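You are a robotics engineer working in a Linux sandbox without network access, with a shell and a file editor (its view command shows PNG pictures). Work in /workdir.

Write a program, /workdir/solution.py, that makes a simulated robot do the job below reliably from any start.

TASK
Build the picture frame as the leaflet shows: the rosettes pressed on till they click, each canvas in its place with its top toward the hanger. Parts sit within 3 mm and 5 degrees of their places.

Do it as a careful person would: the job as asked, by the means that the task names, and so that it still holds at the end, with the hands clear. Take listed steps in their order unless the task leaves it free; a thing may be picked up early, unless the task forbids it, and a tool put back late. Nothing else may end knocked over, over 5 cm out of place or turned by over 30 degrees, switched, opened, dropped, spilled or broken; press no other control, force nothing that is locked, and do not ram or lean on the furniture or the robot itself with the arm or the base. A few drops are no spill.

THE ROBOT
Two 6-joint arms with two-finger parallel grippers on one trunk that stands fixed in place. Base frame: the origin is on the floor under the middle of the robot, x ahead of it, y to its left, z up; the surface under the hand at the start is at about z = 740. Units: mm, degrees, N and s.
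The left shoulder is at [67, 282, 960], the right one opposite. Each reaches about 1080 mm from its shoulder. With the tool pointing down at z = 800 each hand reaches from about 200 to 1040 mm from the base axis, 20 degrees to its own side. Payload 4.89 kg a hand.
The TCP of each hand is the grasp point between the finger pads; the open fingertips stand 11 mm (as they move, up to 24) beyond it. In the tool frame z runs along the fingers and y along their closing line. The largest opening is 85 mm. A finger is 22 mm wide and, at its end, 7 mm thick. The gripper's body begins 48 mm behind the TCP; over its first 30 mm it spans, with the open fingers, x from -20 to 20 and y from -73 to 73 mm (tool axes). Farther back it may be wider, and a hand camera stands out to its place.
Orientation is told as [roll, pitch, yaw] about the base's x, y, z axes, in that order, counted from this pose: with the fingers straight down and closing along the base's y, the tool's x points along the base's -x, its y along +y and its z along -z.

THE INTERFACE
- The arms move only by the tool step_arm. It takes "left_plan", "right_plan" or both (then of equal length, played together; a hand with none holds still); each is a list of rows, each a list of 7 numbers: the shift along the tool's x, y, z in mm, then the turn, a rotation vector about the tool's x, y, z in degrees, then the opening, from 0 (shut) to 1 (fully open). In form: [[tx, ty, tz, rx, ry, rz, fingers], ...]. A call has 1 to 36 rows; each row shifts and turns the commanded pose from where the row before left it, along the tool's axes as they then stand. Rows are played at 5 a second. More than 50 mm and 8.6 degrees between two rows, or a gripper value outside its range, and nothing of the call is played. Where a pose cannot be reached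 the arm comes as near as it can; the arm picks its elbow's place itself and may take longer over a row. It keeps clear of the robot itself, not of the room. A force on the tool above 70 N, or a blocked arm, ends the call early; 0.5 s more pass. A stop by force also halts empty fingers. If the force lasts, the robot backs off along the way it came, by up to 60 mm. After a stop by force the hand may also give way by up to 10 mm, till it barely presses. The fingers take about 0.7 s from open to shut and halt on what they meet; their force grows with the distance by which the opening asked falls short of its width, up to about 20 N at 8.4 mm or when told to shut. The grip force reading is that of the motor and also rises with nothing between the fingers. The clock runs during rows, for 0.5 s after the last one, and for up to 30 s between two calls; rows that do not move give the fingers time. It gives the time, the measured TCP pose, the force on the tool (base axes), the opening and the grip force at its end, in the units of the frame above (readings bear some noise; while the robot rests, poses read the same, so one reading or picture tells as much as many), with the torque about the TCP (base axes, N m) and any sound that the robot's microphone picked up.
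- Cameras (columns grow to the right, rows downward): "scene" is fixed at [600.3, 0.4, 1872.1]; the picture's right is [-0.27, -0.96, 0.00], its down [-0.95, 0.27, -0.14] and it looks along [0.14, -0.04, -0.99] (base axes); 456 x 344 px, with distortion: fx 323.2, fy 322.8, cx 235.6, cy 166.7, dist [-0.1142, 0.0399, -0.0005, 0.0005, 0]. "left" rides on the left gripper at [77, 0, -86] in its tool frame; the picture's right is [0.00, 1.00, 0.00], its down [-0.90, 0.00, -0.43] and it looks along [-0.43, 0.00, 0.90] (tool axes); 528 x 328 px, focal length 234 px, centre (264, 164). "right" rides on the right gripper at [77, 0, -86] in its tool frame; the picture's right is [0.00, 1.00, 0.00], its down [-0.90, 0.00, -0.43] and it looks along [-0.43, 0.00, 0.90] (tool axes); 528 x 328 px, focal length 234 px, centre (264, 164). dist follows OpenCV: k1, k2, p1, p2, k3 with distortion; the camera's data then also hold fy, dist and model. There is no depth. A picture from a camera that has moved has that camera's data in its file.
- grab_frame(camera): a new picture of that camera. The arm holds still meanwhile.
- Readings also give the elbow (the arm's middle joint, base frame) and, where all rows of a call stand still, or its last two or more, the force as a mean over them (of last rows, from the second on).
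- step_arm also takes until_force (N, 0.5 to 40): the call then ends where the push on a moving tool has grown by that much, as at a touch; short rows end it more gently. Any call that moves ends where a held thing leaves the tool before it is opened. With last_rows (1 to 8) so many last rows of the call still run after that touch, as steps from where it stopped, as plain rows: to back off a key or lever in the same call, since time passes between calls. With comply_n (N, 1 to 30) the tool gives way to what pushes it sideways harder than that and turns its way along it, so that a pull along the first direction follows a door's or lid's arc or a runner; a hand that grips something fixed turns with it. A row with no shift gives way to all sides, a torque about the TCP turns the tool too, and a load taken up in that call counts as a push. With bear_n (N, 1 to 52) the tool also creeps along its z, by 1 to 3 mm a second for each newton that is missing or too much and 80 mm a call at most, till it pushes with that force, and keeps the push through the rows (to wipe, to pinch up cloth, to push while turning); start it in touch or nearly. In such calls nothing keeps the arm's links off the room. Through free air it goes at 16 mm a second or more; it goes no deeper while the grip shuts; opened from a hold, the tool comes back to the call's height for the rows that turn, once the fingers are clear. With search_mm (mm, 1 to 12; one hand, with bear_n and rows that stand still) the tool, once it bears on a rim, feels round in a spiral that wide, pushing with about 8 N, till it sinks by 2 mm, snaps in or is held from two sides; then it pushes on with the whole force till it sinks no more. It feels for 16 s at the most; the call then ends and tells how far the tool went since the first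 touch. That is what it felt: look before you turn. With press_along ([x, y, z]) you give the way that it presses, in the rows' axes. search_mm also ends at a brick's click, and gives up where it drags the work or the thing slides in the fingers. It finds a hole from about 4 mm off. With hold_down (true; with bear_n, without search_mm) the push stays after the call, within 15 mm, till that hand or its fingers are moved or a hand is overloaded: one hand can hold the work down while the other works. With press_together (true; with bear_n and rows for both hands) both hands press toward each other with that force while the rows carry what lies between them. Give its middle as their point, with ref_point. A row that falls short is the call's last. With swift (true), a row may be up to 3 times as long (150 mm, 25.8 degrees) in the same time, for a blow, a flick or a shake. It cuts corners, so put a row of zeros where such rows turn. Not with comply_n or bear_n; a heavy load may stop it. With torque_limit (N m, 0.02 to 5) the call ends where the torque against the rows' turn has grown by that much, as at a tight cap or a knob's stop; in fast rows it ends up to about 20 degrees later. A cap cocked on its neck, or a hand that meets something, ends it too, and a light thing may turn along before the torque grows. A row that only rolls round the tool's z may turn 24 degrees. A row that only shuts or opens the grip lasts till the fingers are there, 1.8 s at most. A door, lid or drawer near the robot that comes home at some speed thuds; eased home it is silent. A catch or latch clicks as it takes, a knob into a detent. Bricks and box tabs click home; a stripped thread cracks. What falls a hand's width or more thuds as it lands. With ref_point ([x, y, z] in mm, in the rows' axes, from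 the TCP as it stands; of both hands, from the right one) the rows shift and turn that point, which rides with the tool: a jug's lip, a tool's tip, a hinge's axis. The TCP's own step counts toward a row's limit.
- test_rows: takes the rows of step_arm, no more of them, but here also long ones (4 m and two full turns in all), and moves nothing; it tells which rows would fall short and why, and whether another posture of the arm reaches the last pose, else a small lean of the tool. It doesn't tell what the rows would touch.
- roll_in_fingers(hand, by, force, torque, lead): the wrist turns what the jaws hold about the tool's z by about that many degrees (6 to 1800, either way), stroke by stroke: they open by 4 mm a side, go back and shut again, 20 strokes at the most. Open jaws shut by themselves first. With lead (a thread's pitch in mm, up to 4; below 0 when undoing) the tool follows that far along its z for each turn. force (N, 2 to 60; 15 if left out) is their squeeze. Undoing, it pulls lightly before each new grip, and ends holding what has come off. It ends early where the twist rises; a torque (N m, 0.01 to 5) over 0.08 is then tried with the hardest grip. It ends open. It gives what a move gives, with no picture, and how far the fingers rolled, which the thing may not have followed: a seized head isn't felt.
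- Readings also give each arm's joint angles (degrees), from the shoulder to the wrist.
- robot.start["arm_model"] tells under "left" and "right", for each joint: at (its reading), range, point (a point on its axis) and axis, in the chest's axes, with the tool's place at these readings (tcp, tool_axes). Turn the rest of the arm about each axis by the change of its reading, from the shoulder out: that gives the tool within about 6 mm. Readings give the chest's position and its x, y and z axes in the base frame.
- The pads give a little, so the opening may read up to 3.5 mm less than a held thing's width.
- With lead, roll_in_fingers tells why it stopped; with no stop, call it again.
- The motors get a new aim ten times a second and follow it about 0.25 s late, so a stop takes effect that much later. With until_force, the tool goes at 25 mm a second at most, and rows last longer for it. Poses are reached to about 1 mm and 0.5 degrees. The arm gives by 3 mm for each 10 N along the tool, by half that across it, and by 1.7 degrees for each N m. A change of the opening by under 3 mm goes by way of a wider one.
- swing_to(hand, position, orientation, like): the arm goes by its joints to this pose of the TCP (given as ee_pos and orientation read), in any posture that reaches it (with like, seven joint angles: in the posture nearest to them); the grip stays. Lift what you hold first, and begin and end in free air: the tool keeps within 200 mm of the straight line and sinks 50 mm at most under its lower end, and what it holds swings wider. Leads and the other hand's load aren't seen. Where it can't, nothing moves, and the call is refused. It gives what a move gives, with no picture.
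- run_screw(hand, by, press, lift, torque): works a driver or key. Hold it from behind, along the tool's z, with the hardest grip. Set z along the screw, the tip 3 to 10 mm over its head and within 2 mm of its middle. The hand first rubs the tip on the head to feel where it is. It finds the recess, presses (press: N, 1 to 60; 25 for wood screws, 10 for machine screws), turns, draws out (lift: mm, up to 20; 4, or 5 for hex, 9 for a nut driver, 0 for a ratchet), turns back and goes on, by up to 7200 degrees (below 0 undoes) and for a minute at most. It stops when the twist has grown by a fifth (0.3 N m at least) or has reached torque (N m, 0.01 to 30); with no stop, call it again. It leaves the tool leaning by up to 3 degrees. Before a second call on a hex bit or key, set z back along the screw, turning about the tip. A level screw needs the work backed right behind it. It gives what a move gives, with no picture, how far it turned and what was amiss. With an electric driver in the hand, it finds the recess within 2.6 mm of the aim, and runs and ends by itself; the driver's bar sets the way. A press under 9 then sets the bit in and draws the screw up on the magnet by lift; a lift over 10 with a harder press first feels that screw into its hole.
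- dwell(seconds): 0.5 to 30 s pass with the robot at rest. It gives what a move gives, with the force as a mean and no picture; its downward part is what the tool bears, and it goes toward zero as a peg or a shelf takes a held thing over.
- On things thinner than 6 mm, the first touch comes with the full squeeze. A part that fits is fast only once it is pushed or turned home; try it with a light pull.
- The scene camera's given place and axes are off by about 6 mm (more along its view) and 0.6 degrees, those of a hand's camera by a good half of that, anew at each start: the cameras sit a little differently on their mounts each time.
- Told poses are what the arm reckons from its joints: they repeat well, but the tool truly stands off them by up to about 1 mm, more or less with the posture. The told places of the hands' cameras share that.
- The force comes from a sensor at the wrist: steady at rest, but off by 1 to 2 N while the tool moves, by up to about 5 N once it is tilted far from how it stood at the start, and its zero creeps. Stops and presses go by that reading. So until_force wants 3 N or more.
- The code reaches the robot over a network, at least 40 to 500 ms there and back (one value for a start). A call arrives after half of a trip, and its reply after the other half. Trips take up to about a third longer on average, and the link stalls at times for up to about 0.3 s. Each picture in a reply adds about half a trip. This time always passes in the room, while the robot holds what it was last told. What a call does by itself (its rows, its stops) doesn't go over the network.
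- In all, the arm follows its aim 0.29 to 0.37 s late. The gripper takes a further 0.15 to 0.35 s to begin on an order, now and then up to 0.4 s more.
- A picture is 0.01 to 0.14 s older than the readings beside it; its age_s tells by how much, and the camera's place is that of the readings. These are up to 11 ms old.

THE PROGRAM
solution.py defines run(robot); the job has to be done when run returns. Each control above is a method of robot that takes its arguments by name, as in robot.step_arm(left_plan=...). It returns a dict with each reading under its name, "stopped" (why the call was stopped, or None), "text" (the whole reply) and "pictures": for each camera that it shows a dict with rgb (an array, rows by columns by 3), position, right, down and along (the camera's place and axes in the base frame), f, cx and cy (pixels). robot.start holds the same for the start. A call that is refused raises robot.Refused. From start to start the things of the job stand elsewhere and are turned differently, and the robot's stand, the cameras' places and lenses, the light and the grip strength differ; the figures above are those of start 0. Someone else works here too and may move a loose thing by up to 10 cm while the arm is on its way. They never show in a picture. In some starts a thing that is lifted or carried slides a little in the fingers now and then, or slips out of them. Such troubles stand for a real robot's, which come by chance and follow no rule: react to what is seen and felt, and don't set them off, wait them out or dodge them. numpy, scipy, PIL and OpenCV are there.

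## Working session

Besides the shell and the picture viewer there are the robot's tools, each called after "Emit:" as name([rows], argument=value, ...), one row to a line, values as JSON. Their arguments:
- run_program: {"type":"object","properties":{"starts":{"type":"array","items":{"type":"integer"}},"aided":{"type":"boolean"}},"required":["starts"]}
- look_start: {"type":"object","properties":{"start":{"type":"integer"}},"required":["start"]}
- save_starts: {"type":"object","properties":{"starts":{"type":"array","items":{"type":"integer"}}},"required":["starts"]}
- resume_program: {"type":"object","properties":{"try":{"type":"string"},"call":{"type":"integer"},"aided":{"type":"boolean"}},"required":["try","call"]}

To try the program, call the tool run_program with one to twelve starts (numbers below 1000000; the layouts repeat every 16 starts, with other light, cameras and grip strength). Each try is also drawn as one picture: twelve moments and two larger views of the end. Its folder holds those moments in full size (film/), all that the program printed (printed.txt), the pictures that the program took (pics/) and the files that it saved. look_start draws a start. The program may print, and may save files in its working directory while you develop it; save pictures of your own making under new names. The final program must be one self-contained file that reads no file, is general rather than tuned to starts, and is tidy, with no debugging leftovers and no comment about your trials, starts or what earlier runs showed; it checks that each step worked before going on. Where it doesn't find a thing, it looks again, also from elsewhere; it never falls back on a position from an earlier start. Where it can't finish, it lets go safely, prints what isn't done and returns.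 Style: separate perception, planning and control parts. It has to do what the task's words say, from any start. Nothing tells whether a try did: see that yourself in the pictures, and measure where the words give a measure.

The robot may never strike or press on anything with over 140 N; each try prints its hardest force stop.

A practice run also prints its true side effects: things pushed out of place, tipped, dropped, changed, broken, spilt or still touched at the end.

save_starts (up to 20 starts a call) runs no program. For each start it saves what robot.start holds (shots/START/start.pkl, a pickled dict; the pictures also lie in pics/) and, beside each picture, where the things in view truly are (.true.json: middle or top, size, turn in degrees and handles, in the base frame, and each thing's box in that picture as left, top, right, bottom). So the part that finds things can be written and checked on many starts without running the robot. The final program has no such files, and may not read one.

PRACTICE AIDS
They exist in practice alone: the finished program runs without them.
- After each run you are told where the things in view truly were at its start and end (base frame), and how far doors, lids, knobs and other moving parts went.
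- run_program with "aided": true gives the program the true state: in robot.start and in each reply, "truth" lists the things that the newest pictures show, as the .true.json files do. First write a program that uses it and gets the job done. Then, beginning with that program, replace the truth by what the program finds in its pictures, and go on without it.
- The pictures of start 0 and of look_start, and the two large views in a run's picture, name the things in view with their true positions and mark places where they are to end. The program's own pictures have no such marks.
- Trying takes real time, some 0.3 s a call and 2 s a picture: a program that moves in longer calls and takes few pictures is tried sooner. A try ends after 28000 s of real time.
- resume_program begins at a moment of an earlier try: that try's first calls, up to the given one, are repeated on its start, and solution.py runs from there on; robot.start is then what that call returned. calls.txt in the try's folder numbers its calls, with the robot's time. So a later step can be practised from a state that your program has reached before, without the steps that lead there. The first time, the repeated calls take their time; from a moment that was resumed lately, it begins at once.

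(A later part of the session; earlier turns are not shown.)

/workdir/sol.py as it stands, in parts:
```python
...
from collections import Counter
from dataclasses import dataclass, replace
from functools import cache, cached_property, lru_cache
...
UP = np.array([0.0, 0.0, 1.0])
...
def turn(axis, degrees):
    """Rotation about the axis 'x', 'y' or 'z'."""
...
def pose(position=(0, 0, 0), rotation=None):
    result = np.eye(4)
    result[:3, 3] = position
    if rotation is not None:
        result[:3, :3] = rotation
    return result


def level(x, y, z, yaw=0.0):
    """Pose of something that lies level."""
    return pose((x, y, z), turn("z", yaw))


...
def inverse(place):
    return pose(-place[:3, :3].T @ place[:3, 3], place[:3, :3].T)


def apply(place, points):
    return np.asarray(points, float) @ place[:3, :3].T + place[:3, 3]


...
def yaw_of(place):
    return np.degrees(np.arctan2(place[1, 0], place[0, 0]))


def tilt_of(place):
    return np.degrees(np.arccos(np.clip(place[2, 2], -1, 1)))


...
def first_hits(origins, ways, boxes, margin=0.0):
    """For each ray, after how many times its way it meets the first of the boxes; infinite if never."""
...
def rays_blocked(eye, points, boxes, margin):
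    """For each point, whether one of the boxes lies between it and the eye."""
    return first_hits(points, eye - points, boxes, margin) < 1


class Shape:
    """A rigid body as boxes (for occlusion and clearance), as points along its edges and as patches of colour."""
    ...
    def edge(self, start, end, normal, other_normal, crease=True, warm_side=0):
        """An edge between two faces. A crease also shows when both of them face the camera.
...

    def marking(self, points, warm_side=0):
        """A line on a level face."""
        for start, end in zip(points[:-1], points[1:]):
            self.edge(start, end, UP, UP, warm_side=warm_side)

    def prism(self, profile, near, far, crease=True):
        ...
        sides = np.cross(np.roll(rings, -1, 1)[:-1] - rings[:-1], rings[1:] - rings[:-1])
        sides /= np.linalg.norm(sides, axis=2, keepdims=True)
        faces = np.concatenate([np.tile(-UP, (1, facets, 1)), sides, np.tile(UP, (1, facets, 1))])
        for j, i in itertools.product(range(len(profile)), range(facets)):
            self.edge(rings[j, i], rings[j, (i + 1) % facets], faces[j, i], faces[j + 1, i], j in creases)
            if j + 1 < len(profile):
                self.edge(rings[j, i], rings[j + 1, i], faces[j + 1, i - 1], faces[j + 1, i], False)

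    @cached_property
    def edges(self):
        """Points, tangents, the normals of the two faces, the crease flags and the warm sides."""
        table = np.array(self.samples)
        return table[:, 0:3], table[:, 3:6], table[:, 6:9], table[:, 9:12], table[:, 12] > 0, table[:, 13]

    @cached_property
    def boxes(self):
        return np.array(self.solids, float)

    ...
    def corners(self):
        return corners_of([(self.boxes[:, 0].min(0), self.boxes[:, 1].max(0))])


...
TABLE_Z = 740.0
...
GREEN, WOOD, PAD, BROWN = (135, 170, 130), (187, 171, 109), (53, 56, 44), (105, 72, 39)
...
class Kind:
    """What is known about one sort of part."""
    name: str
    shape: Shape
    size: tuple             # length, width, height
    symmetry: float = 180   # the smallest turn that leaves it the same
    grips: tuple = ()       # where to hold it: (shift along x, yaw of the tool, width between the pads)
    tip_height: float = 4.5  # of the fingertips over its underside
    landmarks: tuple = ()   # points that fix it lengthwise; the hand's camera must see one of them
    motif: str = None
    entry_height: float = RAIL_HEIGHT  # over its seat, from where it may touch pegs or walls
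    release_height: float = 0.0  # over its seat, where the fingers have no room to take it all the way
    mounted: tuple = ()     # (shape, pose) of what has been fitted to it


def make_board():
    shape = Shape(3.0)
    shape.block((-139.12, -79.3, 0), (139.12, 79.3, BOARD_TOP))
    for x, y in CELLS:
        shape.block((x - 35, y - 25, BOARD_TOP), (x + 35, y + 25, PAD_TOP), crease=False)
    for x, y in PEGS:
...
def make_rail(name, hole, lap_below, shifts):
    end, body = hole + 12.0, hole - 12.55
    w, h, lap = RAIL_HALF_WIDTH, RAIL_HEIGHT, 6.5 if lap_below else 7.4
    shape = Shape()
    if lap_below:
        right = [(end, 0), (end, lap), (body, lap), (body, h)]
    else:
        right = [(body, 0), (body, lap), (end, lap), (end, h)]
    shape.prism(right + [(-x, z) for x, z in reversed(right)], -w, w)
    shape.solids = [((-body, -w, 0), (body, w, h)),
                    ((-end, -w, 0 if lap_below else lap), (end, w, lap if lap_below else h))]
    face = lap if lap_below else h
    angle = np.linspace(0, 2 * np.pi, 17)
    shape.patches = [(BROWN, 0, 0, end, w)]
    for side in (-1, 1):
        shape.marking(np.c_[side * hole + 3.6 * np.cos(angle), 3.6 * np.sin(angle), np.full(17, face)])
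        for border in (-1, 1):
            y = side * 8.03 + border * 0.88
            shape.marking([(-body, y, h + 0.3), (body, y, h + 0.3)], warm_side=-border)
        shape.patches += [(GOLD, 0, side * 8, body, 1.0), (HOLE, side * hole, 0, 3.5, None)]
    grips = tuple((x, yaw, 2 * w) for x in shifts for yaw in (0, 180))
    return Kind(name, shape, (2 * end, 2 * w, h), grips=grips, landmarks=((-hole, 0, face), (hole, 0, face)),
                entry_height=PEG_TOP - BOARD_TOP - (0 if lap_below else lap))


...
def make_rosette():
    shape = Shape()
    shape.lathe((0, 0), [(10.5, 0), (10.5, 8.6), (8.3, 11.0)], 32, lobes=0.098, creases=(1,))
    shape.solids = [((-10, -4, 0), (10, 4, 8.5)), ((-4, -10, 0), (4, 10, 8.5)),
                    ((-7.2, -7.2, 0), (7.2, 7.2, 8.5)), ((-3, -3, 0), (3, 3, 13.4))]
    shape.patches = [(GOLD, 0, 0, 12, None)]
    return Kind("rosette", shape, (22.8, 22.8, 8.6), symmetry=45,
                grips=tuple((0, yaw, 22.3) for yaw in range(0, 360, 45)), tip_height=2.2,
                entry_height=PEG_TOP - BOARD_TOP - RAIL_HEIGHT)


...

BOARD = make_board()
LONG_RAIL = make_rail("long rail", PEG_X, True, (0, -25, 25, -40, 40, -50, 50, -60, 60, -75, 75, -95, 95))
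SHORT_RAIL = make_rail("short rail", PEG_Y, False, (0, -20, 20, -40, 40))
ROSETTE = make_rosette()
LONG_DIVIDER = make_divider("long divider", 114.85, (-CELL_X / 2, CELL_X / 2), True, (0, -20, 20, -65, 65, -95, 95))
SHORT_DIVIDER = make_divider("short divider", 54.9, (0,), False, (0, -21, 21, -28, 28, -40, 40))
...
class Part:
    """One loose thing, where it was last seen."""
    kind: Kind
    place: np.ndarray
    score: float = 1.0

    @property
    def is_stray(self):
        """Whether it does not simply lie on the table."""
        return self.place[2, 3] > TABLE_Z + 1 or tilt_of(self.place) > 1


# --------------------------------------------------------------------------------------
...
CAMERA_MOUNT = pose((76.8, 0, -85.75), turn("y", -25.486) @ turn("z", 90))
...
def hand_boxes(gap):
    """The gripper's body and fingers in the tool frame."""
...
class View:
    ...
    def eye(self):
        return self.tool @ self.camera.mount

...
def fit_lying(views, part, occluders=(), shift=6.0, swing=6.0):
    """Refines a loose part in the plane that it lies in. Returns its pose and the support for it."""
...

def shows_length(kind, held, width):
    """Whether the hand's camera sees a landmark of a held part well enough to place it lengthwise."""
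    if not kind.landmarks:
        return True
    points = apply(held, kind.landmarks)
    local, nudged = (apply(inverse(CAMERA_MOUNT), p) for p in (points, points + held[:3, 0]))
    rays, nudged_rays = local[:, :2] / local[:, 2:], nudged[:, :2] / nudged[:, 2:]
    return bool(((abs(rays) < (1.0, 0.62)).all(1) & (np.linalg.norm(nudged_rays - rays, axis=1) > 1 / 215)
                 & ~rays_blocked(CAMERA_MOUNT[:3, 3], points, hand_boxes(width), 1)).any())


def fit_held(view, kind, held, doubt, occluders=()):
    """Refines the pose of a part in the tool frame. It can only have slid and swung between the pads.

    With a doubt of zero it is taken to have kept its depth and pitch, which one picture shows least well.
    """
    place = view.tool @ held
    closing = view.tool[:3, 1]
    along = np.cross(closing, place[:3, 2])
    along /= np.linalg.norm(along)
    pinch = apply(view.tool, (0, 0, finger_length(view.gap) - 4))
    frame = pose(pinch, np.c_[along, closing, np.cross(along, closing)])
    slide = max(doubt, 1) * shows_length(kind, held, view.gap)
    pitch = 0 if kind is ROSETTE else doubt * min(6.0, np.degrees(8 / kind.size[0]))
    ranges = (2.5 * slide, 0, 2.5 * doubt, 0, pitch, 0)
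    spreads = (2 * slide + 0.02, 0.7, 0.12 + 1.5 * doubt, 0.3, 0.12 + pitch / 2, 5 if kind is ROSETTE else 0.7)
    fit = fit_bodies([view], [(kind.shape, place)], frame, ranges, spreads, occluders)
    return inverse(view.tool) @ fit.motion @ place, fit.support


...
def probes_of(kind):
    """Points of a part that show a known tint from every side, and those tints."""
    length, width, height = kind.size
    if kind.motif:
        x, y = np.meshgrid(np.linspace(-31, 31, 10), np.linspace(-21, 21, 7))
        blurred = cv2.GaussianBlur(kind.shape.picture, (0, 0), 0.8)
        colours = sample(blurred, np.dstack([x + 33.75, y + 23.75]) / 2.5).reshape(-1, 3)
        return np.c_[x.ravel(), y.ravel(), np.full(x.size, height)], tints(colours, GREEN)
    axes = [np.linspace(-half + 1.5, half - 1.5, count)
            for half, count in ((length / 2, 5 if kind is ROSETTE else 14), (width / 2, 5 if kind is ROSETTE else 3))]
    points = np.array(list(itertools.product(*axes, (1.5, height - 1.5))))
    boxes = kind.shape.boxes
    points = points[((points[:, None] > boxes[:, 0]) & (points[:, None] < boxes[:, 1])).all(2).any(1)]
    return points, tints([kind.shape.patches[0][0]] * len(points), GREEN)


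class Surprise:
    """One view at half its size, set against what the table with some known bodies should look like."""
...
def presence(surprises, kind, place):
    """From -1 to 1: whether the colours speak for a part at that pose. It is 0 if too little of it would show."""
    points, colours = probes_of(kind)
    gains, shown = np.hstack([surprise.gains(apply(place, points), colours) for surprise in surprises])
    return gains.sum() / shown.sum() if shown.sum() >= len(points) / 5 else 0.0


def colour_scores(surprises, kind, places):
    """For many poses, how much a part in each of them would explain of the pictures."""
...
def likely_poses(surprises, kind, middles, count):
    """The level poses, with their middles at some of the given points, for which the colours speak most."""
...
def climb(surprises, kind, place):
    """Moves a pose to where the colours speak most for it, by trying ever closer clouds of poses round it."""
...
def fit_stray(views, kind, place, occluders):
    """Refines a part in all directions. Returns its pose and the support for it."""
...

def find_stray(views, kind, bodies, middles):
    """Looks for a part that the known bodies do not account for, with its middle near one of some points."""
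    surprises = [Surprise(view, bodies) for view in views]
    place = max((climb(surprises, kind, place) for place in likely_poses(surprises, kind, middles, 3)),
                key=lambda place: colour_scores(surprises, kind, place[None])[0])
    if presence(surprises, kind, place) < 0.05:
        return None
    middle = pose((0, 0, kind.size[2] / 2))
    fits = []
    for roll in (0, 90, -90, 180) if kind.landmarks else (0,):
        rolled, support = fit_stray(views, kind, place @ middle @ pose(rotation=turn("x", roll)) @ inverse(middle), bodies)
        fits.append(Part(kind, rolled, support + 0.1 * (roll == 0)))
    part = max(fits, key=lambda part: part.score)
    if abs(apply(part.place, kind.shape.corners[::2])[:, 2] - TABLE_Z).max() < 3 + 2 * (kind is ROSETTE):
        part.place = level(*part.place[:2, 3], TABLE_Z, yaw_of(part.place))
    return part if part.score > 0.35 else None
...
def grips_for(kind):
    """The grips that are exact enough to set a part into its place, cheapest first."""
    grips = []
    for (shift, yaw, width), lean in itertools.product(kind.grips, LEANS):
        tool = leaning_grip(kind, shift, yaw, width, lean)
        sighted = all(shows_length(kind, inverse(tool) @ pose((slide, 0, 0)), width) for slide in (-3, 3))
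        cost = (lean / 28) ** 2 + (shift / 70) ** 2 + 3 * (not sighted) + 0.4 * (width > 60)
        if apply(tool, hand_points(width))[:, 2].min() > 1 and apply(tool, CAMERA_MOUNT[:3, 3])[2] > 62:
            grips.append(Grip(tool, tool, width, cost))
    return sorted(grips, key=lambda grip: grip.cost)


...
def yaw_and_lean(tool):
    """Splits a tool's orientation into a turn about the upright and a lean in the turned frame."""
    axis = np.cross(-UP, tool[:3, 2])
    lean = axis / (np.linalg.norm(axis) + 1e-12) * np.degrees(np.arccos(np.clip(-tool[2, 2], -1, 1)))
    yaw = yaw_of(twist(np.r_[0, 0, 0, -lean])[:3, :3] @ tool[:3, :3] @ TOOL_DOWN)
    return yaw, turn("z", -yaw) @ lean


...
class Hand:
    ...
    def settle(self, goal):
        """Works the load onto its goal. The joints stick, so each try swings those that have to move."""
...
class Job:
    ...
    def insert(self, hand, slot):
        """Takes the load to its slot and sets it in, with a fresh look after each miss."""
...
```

```bash
cd /workdir
cat > tmp/ed.py <<'P'
def sub(f, a, b):
    s=open('/workdir/src/'+f).read(); assert s.count(a)==1, (f, a, s.count(a)); open('/workdir/src/'+f,'w').write(s.replace(a,b))
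def between(f, a, b, new):
    s=open('/workdir/src/'+f).read(); assert s.count(a)==1, (f,a,s.count(a)); i=s.index(a); j=s.index(b,i+1) if b else len(s); open('/workdir/src/'+f,'w').write(s[:i]+new+s[j:])
P
python3 - <<'P'
import sys; sys.path.insert(0,'tmp')
from ed import *
# ---------------- geometry
sub('a_geometry.py', "from dataclasses import dataclass, replace", "from dataclasses import dataclass, field, replace")
sub('a_geometry.py', '''    """For each point, whether one of the boxes lies between it and the eye."""
    return first_hits(points, eye - points, boxes, margin) < 1
''', '''    """For each point, whether one of the boxes lies between it and the eye, or holds it."""
    return first_hits(points, eye - points, boxes, margin) < 1
''')
sub('a_geometry.py', '''    def marking(self, points, warm_side=0):
        """A line on a level face."""
        for start, end in zip(points[:-1], points[1:]):
            self.edge(start, end, UP, UP, warm_side=warm_side)
''', '''    def marking(self, points, facing=UP, warm_side=0):
        """A line on a level face."""
        for start, end in zip(points[:-1], points[1:]):
            self.edge(start, end, facing, facing, warm_side=warm_side)

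    def hole(self, x, z, facing):
        """The rim of a hole for a peg."""
        angle = np.linspace(0, 2 * np.pi, 17)
        self.marking(np.c_[x + 3.6 * np.cos(angle), 3.6 * np.sin(angle), np.full(17, z)], facing)
''')
sub('a_geometry.py', '''    @cached_property
    def edges(self):''', '''    def moved(self, place):
        """The same body in another frame, all in its main colour."""
        shape, table = Shape(), np.array(self.samples)
        directions = [table[:, first:first + 3] @ place[:3, :3].T for first in (3, 6, 9)]
        shape.samples = np.hstack([apply(place, table[:, :3]), *directions, table[:, 12:]])
        shape.solids = np.sort(apply(place, self.boxes), axis=1)
        shape.patches = [(self.patches[0][0], 0, 0, 500, 500)]
        return shape

    @cached_property
    def edges(self):''')
# ---------------- kit
sub('b_kit.py', '''    mounted: tuple = ()     # (shape, pose) of what has been fitted to it
''', '''    mounted: tuple = ()     # (shape, pose) of what has been fitted to it
    righted: "Kind" = None  # if this is a part on its side or back: what it is after one turn toward upright
    stance: np.ndarray = field(default_factory=pose)    # the frame of the upright part in this one

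    @property
    def upright(self):
        return self.righted.upright if self.righted else self
''')
sub('b_kit.py', '''    angle = np.linspace(0, 2 * np.pi, 17)
    shape.patches = [(BROWN''', '''    shape.patches = [(BROWN''')
sub('b_kit.py', '''        shape.marking(np.c_[side * hole + 3.6 * np.cos(angle), 3.6 * np.sin(angle), np.full(17, face)])
''', '''        shape.hole(side * hole, face, UP)
        shape.hole(side * hole, 0 if lap_below else lap, -UP)
''')
sub('b_kit.py', '''    shape.solids = [((-10, -4, 0)''', '''    shape.hole(0, 0, -UP)
    shape.solids = [((-10, -4, 0)''')
sub('b_kit.py', '''BOARD = make_board()''', '''def make_overturned(righted, name, rotation):
    """A part that has fallen on another face, as a kind of its own."""
    kind = righted.upright
    points = kind.shape.edges[0] @ rotation.T
    low, high = points.min(0), points.max(0)
    stance = pose((*-(low + high)[:2] / 2, -low[2]), rotation)
    shape, width = kind.shape.moved(stance), high[1] - low[1]
    if kind is ROSETTE:
        shape.solids, width = [apply(stance, (0, 0, 5.5)) + np.outer((-1, 1), (3.5, 8, 3.5))], kind.grips[0][2]
    grips = tuple((x, yaw, width) for x, yaw, _ in kind.grips if yaw % 180 == 0)
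    return Kind(f"{kind.name} on its {name}", shape, tuple(high - low), symmetry=360, grips=grips, tip_height=1.5,
                righted=righted, stance=stance)


@cache
def stances_of(kind):
    """The ways in which a part of that kind can come to lie, upright first."""
    if kind.motif:
        return (kind,)
    axis, back = ("y", 156) if kind is ROSETTE else ("x", 180)
    side = make_overturned(kind, "side", turn(axis, 90))
    return kind, side, make_overturned(side, "back", turn(axis, back))


BOARD = make_board()''')
sub('b_kit.py', '''    score: float = 1.0

    @property
    def is_stray(self):
        """Whether it does not simply lie on the table."""
        return self.place[2, 3] > TABLE_Z + 1 or tilt_of(self.place) > 1
''', '''    score: float = 1.0
    doubtful: bool = False  # whether it may have fallen over

    @property
    def is_stray(self):
        """Whether it does not simply lie upright on the table."""
        return self.kind.righted is not None or self.place[2, 3] > TABLE_Z + 1 or tilt_of(self.place) > 1
''')
# ---------------- perception
between('c_perception.py', 'def shows_length(', 'def fit_held(', '''def sighting_slope(kind, held, width):
    """How aslant the hand's camera sees the best landmark of a held bar; infinite if it sees none well."""
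    if not kind.landmarks:
        return 0.0
    points = apply(held, kind.landmarks)
    local, nudged = (apply(inverse(CAMERA_MOUNT), p) for p in (points, points + held[:3, 0]))
    rays, nudged_rays = local[:, :2] / local[:, 2:], nudged[:, :2] / nudged[:, 2:]
    seen = ((abs(rays) < (1.0, 0.62)).all(1) & (np.linalg.norm(nudged_rays - rays, axis=1) > 1 / 215)
            & ~rays_blocked(CAMERA_MOUNT[:3, 3], points, hand_boxes(width), 1))
    sights = apply(inverse(held), CAMERA_MOUNT[:3, 3]) - kind.landmarks
    return np.where(seen, abs(sights[:, 0] / sights[:, 2]), np.inf).min()


''')
sub('c_perception.py', "slide = max(doubt, 1) * shows_length(kind, held, view.gap)", "slide = max(doubt, 1) * np.isfinite(sighting_slope(kind, held, view.gap))")
sub('c_perception.py', '''    length, width, height = kind.size
    if kind.motif:''', '''    length, width, height = kind.size
    if kind.righted:
        points, colours = probes_of(kind.upright)
        return apply(kind.stance, points), colours
    if kind.motif:''')
between('c_perception.py', 'def find_stray(', None, '''def fit_stances(views, part, occluders):
    """How a part that may have fallen lies: on which of its faces, and on the table or on something else."""
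    middle = apply(part.place, (0, 0, part.kind.size[2] / 2))
    own = part.place @ part.kind.stance
    fits = []
    for kind in stances_of(part.kind.upright):
        step = 360 if not kind.righted else 45 if kind.upright is ROSETTE else 180
        for yaw in range(0, 360, step):
            guess = Part(kind, level(*middle[:2], TABLE_Z, yaw_of(part.place) + yaw))
            place, support = fit_lying(views, guess, occluders, 7, 24 if kind.upright is ROSETTE else 6)
            fits.append(Part(kind, place, support + 0.05 * (kind.righted is None)))
            if kind.upright is not ROSETTE or kind is ROSETTE:
                guess = part.place @ level(0, 0, (part.kind.size[2] - kind.size[2]) / 2, yaw)
                place, support = fit_stray(views, kind, guess, occluders)
                if apply(place, kind.shape.corners[::2])[:, 2].max() > TABLE_Z + 4:
                    fits.append(Part(kind, place, support - 0.05 * (kind.righted is not None)))
    return max(fits, key=lambda fit: fit.score)


def find_stray(views, kind, bodies, middles):
    """Looks for a part that the known bodies do not account for, with its middle near one of some points."""
    surprises = [Surprise(view, bodies) for view in views]
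    place = max((climb(surprises, kind, place) for place in likely_poses(surprises, kind, middles, 3)),
                key=lambda place: colour_scores(surprises, kind, place[None])[0])
    if presence(surprises, kind, place) < 0.05:
        return None
    part = fit_stances(views, Part(kind, place), bodies)
    return part if part.score > 0.35 else None


''')
sub('c_perception.py', "    own = part.place @ part.kind.stance\n", "")
sub('d_planning.py', '''        sighted = all(shows_length(kind, inverse(tool) @ pose((slide, 0, 0)), width) for slide in (-3, 3))
        cost = (lean / 28) ** 2 + (shift / 70) ** 2 + 3 * (not sighted) + 0.4 * (width > 60)
''', '''        slope = max(sighting_slope(kind, inverse(tool) @ pose((slide, 0, 0)), width) for slide in (-3, 3))
        cost = (lean / 28) ** 2 + (shift / 70) ** 2 + min(0.7 * slope, 3) + 0.4 * (width > 60)
''')
P
./build.sh; cat dv.py; cat tmp/z.py | head -30; python3 - <<'P'
from sol import *
for k in (ROSETTE,SHORT_DIVIDER,LONG_RAIL):
    for s in stances_of(k): print(s.name,np.round(s.size,1),s.grips[:2],np.round(s.stance[:3,3],1))
for k in (SHORT_DIVIDER,LONG_DIVIDER,SHORT_RAIL,LONG_RAIL):
    print(k.name,[(round(apply(g.held,(0,0,24))[0]),round(yaw_and_lean(g.held)[0]),round(yaw_and_lean(g.held)[1][1]),round(g.cost,2)) for g in grips_for(k)[:24] if abs(yaw_and_lean(g.held)[0])<90])
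P
```

```text
"""dv.py RUN scale cols n... : views with fitted outlines -> tmp/a.png"""
import sys,pickle,glob
from sol import *
KINDS={k.name:k for k in [BOARD]+[s.kind for s in SLOTS]}
def load(run):
    d=glob.glob(f'/workdir/runs/{run}*')[0] if not run.startswith('/') else run
    return pickle.load(open(d+'/dev.pkl','rb'))
def mkview(v,cam=None):
    w=View.__new__(View); w.tool=v['tool']; w.gap=v['gap']; w.rgb=v['rgb']; w.focal=v['focal']; w.centre=v['centre']; w.size=np.array(v['rgb'].shape[1::-1]); w.camera=cam or Camera(v['mount'],v['table']); w.n=v['n']; return w
def occ(f): return [(KINDS[n].shape,p) for n,p in f['occ']]
def draw(w,items,sc,label=''):
    im=cv2.resize(w.rgb[...,::-1],None,fx=sc,fy=sc,interpolation=cv2.INTER_CUBIC)
    for kind,place,oc,col in items:
        pts,*_=w.visible_edges(kind.shape,place,oc)
        for u,v in (w.project(pts)+.5)*sc-.5: cv2.circle(im,(int(round(u)),int(round(v))),1 if sc>1.4 else 0,col,-1)
    cv2.putText(im,label,(4,16),0,.55,(0,0,255),2); return im
def tile(ims,cols):
    while len(ims)%cols: ims.append(ims[0]*0)
    cv2.imwrite('/workdir/tmp/a.png',np.vstack([np.hstack(ims[i:i+cols]) for i in range(0,len(ims),cols)]))
if __name__=='__main__':
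    D=load(sys.argv[1]); sc=float(sys.argv[2]); ims=[]
    for a in sys.argv[4:]:
        v=D['views'][int(a.rstrip('p'))]; w=mkview(v)
        ims.append(draw(w,[] if a.endswith('p') else [(KINDS[f['kind']],f['after'],occ(f),(255,0,255) if f['what']=='board' else (255,255,0)) for f in v['fits']],sc,a))
    tile(ims,int(sys.argv[3]))
"""z.py RUN scale x0 y0 x1 y1 cols n... : zoomed crops with outlines (board group drawn whole)"""
import sys
sys.path.insert(0,'/workdir')
from dv import *
D=load(sys.argv[1]); sc=float(sys.argv[2]); x0,y0,x1,y1=[int(int(a)*sc) for a in sys.argv[3:7]]; ims=[]
for a in sys.argv[8:]:
    v=D['views'][int(a.rstrip('p'))]; w=mkview(v); items=[]
    if not a.endswith('p'):
        for f in v['fits']:
            o=occ(f)
            if f['what']=='board':
                M=f['after']@inverse(f['before']); items.append((BOARD,f['after'],o,(255,0,255)))
                for i,(n,p) in enumerate(f['occ']):
                    if KINDS[n].landmarks and abs(p[2,3]-747.5)<4: items.append((KINDS[n],M@p,o[:i]+o[i+1:]+[(BOARD.shape,f['after'])],(255,0,255)))
            else: items.append((KINDS[f['kind']],f['after'],o,(255,255,0) if f['what']!='wall' else (0,255,0)))
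    im=draw(w,items,sc)[y0:y1,x0:x1].copy(); cv2.putText(im,a,(4,16),0,.55,(0,0,255),2); ims.append(im)
tile(ims,int(sys.argv[7]))
rosette [22.8 22.8  8.6] ((0, 0, 22.3), (0, 45, 22.3)) [0. 0. 0.]
rosette on its side [11.  21.6 21.6] ((0, 0, 22.3), (0, 180, 22.3)) [-5.5 -0.  10.8]
rosette on its back [23.1 21.6 17.9] ((0, 0, 22.3), (0, 180, 22.3)) [-1.7 -0.  13.5]
short divider [109.8   8.   12.6] ((0, 0, 8.0), (0, 180, 8.0)) [0. 0. 0.]
short divider on its side [109.8  12.6   8. ] ((0, 0, np.float64(12.65)), (0, 180, np.float64(12.65))) [-0.   6.3  4. ]
short divider on its back [109.8   8.   12.6] ((0, 0, np.float64(8.000000000000002)), (0, 180, np.float64(8.000000000000002))) [-0.   0.  12.6]
long rail [279.1  23.1  13.7] ((0, 0, 23.1), (0, 180, 23.1)) [0. 0. 0.]
long rail on its side [279.1  14.   23.1] ((0, 0, np.float64(14.0)), (0, 180, np.float64(14.0))) [-0.   7.  11.6]
long rail on its back [279.1  23.1  14. ] ((0, 0, np.float64(23.1)), (0, 180, np.float64(23.1))) [-0.  0. 14.]
short divider [(21, 0, 0, np.float64(0.12)), (-1, 0, 7, np.float64(0.14)), (0, 0, 0, np.float64(0.17)), (28, 0, 0, np.float64(0.22)), (20, 0, 7, np.float64(0.26)), (22, 0, -7, np.float64(0.29)), (29, 0, -7, np.float64(0.3)), (-3, 0, 15, np.float64(0.34)), (1, 0, -7, np.float64(0.36)), (-22, 0, 7, np.float64(0.36)), (27, 0, 7, np.float64(0.37)), (-21, 0, 0, np.float64(0.41))]
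long divider [(19, 0, 7, np.float64(0.19)), (20, 0, 0, np.float64(0.22)), (-1, 0, 7, np.float64(0.24)), (0, 0, 0, np.float64(0.28)), (-3, 0, 15, np.float64(0.35)), (21, 0, -7, np.float64(0.4)), (-21, 0, 7, np.float64(0.44)), (17, 0, 15, np.float64(0.45)), (1, 0, -7, np.float64(0.47)), (-20, 0, 0, np.float64(0.49)), (-23, 0, 15, np.float64(0.55)), (-5, 0, 22, np.float64(0.7))]
short rail [(0, 0, 0, np.float64(0.08)), (-1, 0, 7, np.float64(0.12)), (1, 0, -7, np.float64(0.26)), (-21, 0, 7, np.float64(0.27)), (-20, 0, 0, np.float64(0.31)), (-22, 0, 15, np.float64(0.39)), (-2, 0, 15, np.float64(0.42)), (-19, 0, -7, np.float64(0.5)), (2, 0, -15, np.float64(0.6)), (18, 0, 15, np.float64(0.62)), (-41, 0, 7, np.float64(0.64)), (-40, 0, 0, np.float64(0.69))]
long rail [(-50, 0, 0, np.float64(0.53)), (-41, 0, 7, np.float64(0.56)), (-51, 0, 7, np.float64(0.69)), (-49, 0, -7, np.float64(0.69)), (-60, 0, 0, np.float64(0.81)), (-42, 0, 15, np.float64(0.85)), (-61, 0, 7, np.float64(0.85)), (-52, 0, 15, np.float64(0.98)), (-59, 0, -7, np.float64(0.98)), (-48, 0, -15, np.float64(1.0)), (-62, 0, 15, np.float64(1.14)), (-29, 0, 22, np.float64(1.15))]
```

```bash
cd /workdir && ls && wc -l src/*
```

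```text
bak
build.sh
dv.py
ex1.py
lg.sh
pics
runs
shots
show.py
sm.py
sol.py
solution.py
src
start0
tmp
xlib.py
   198 src/a_geometry.py
   229 src/b_kit.py
   737 src/c_perception.py
   422 src/d_planning.py
    86 src/dev.py
   189 src/e_control.py
    42 src/exp.py
   416 src/f_job.py
    56 src/motifs.txt
  2375 total
```

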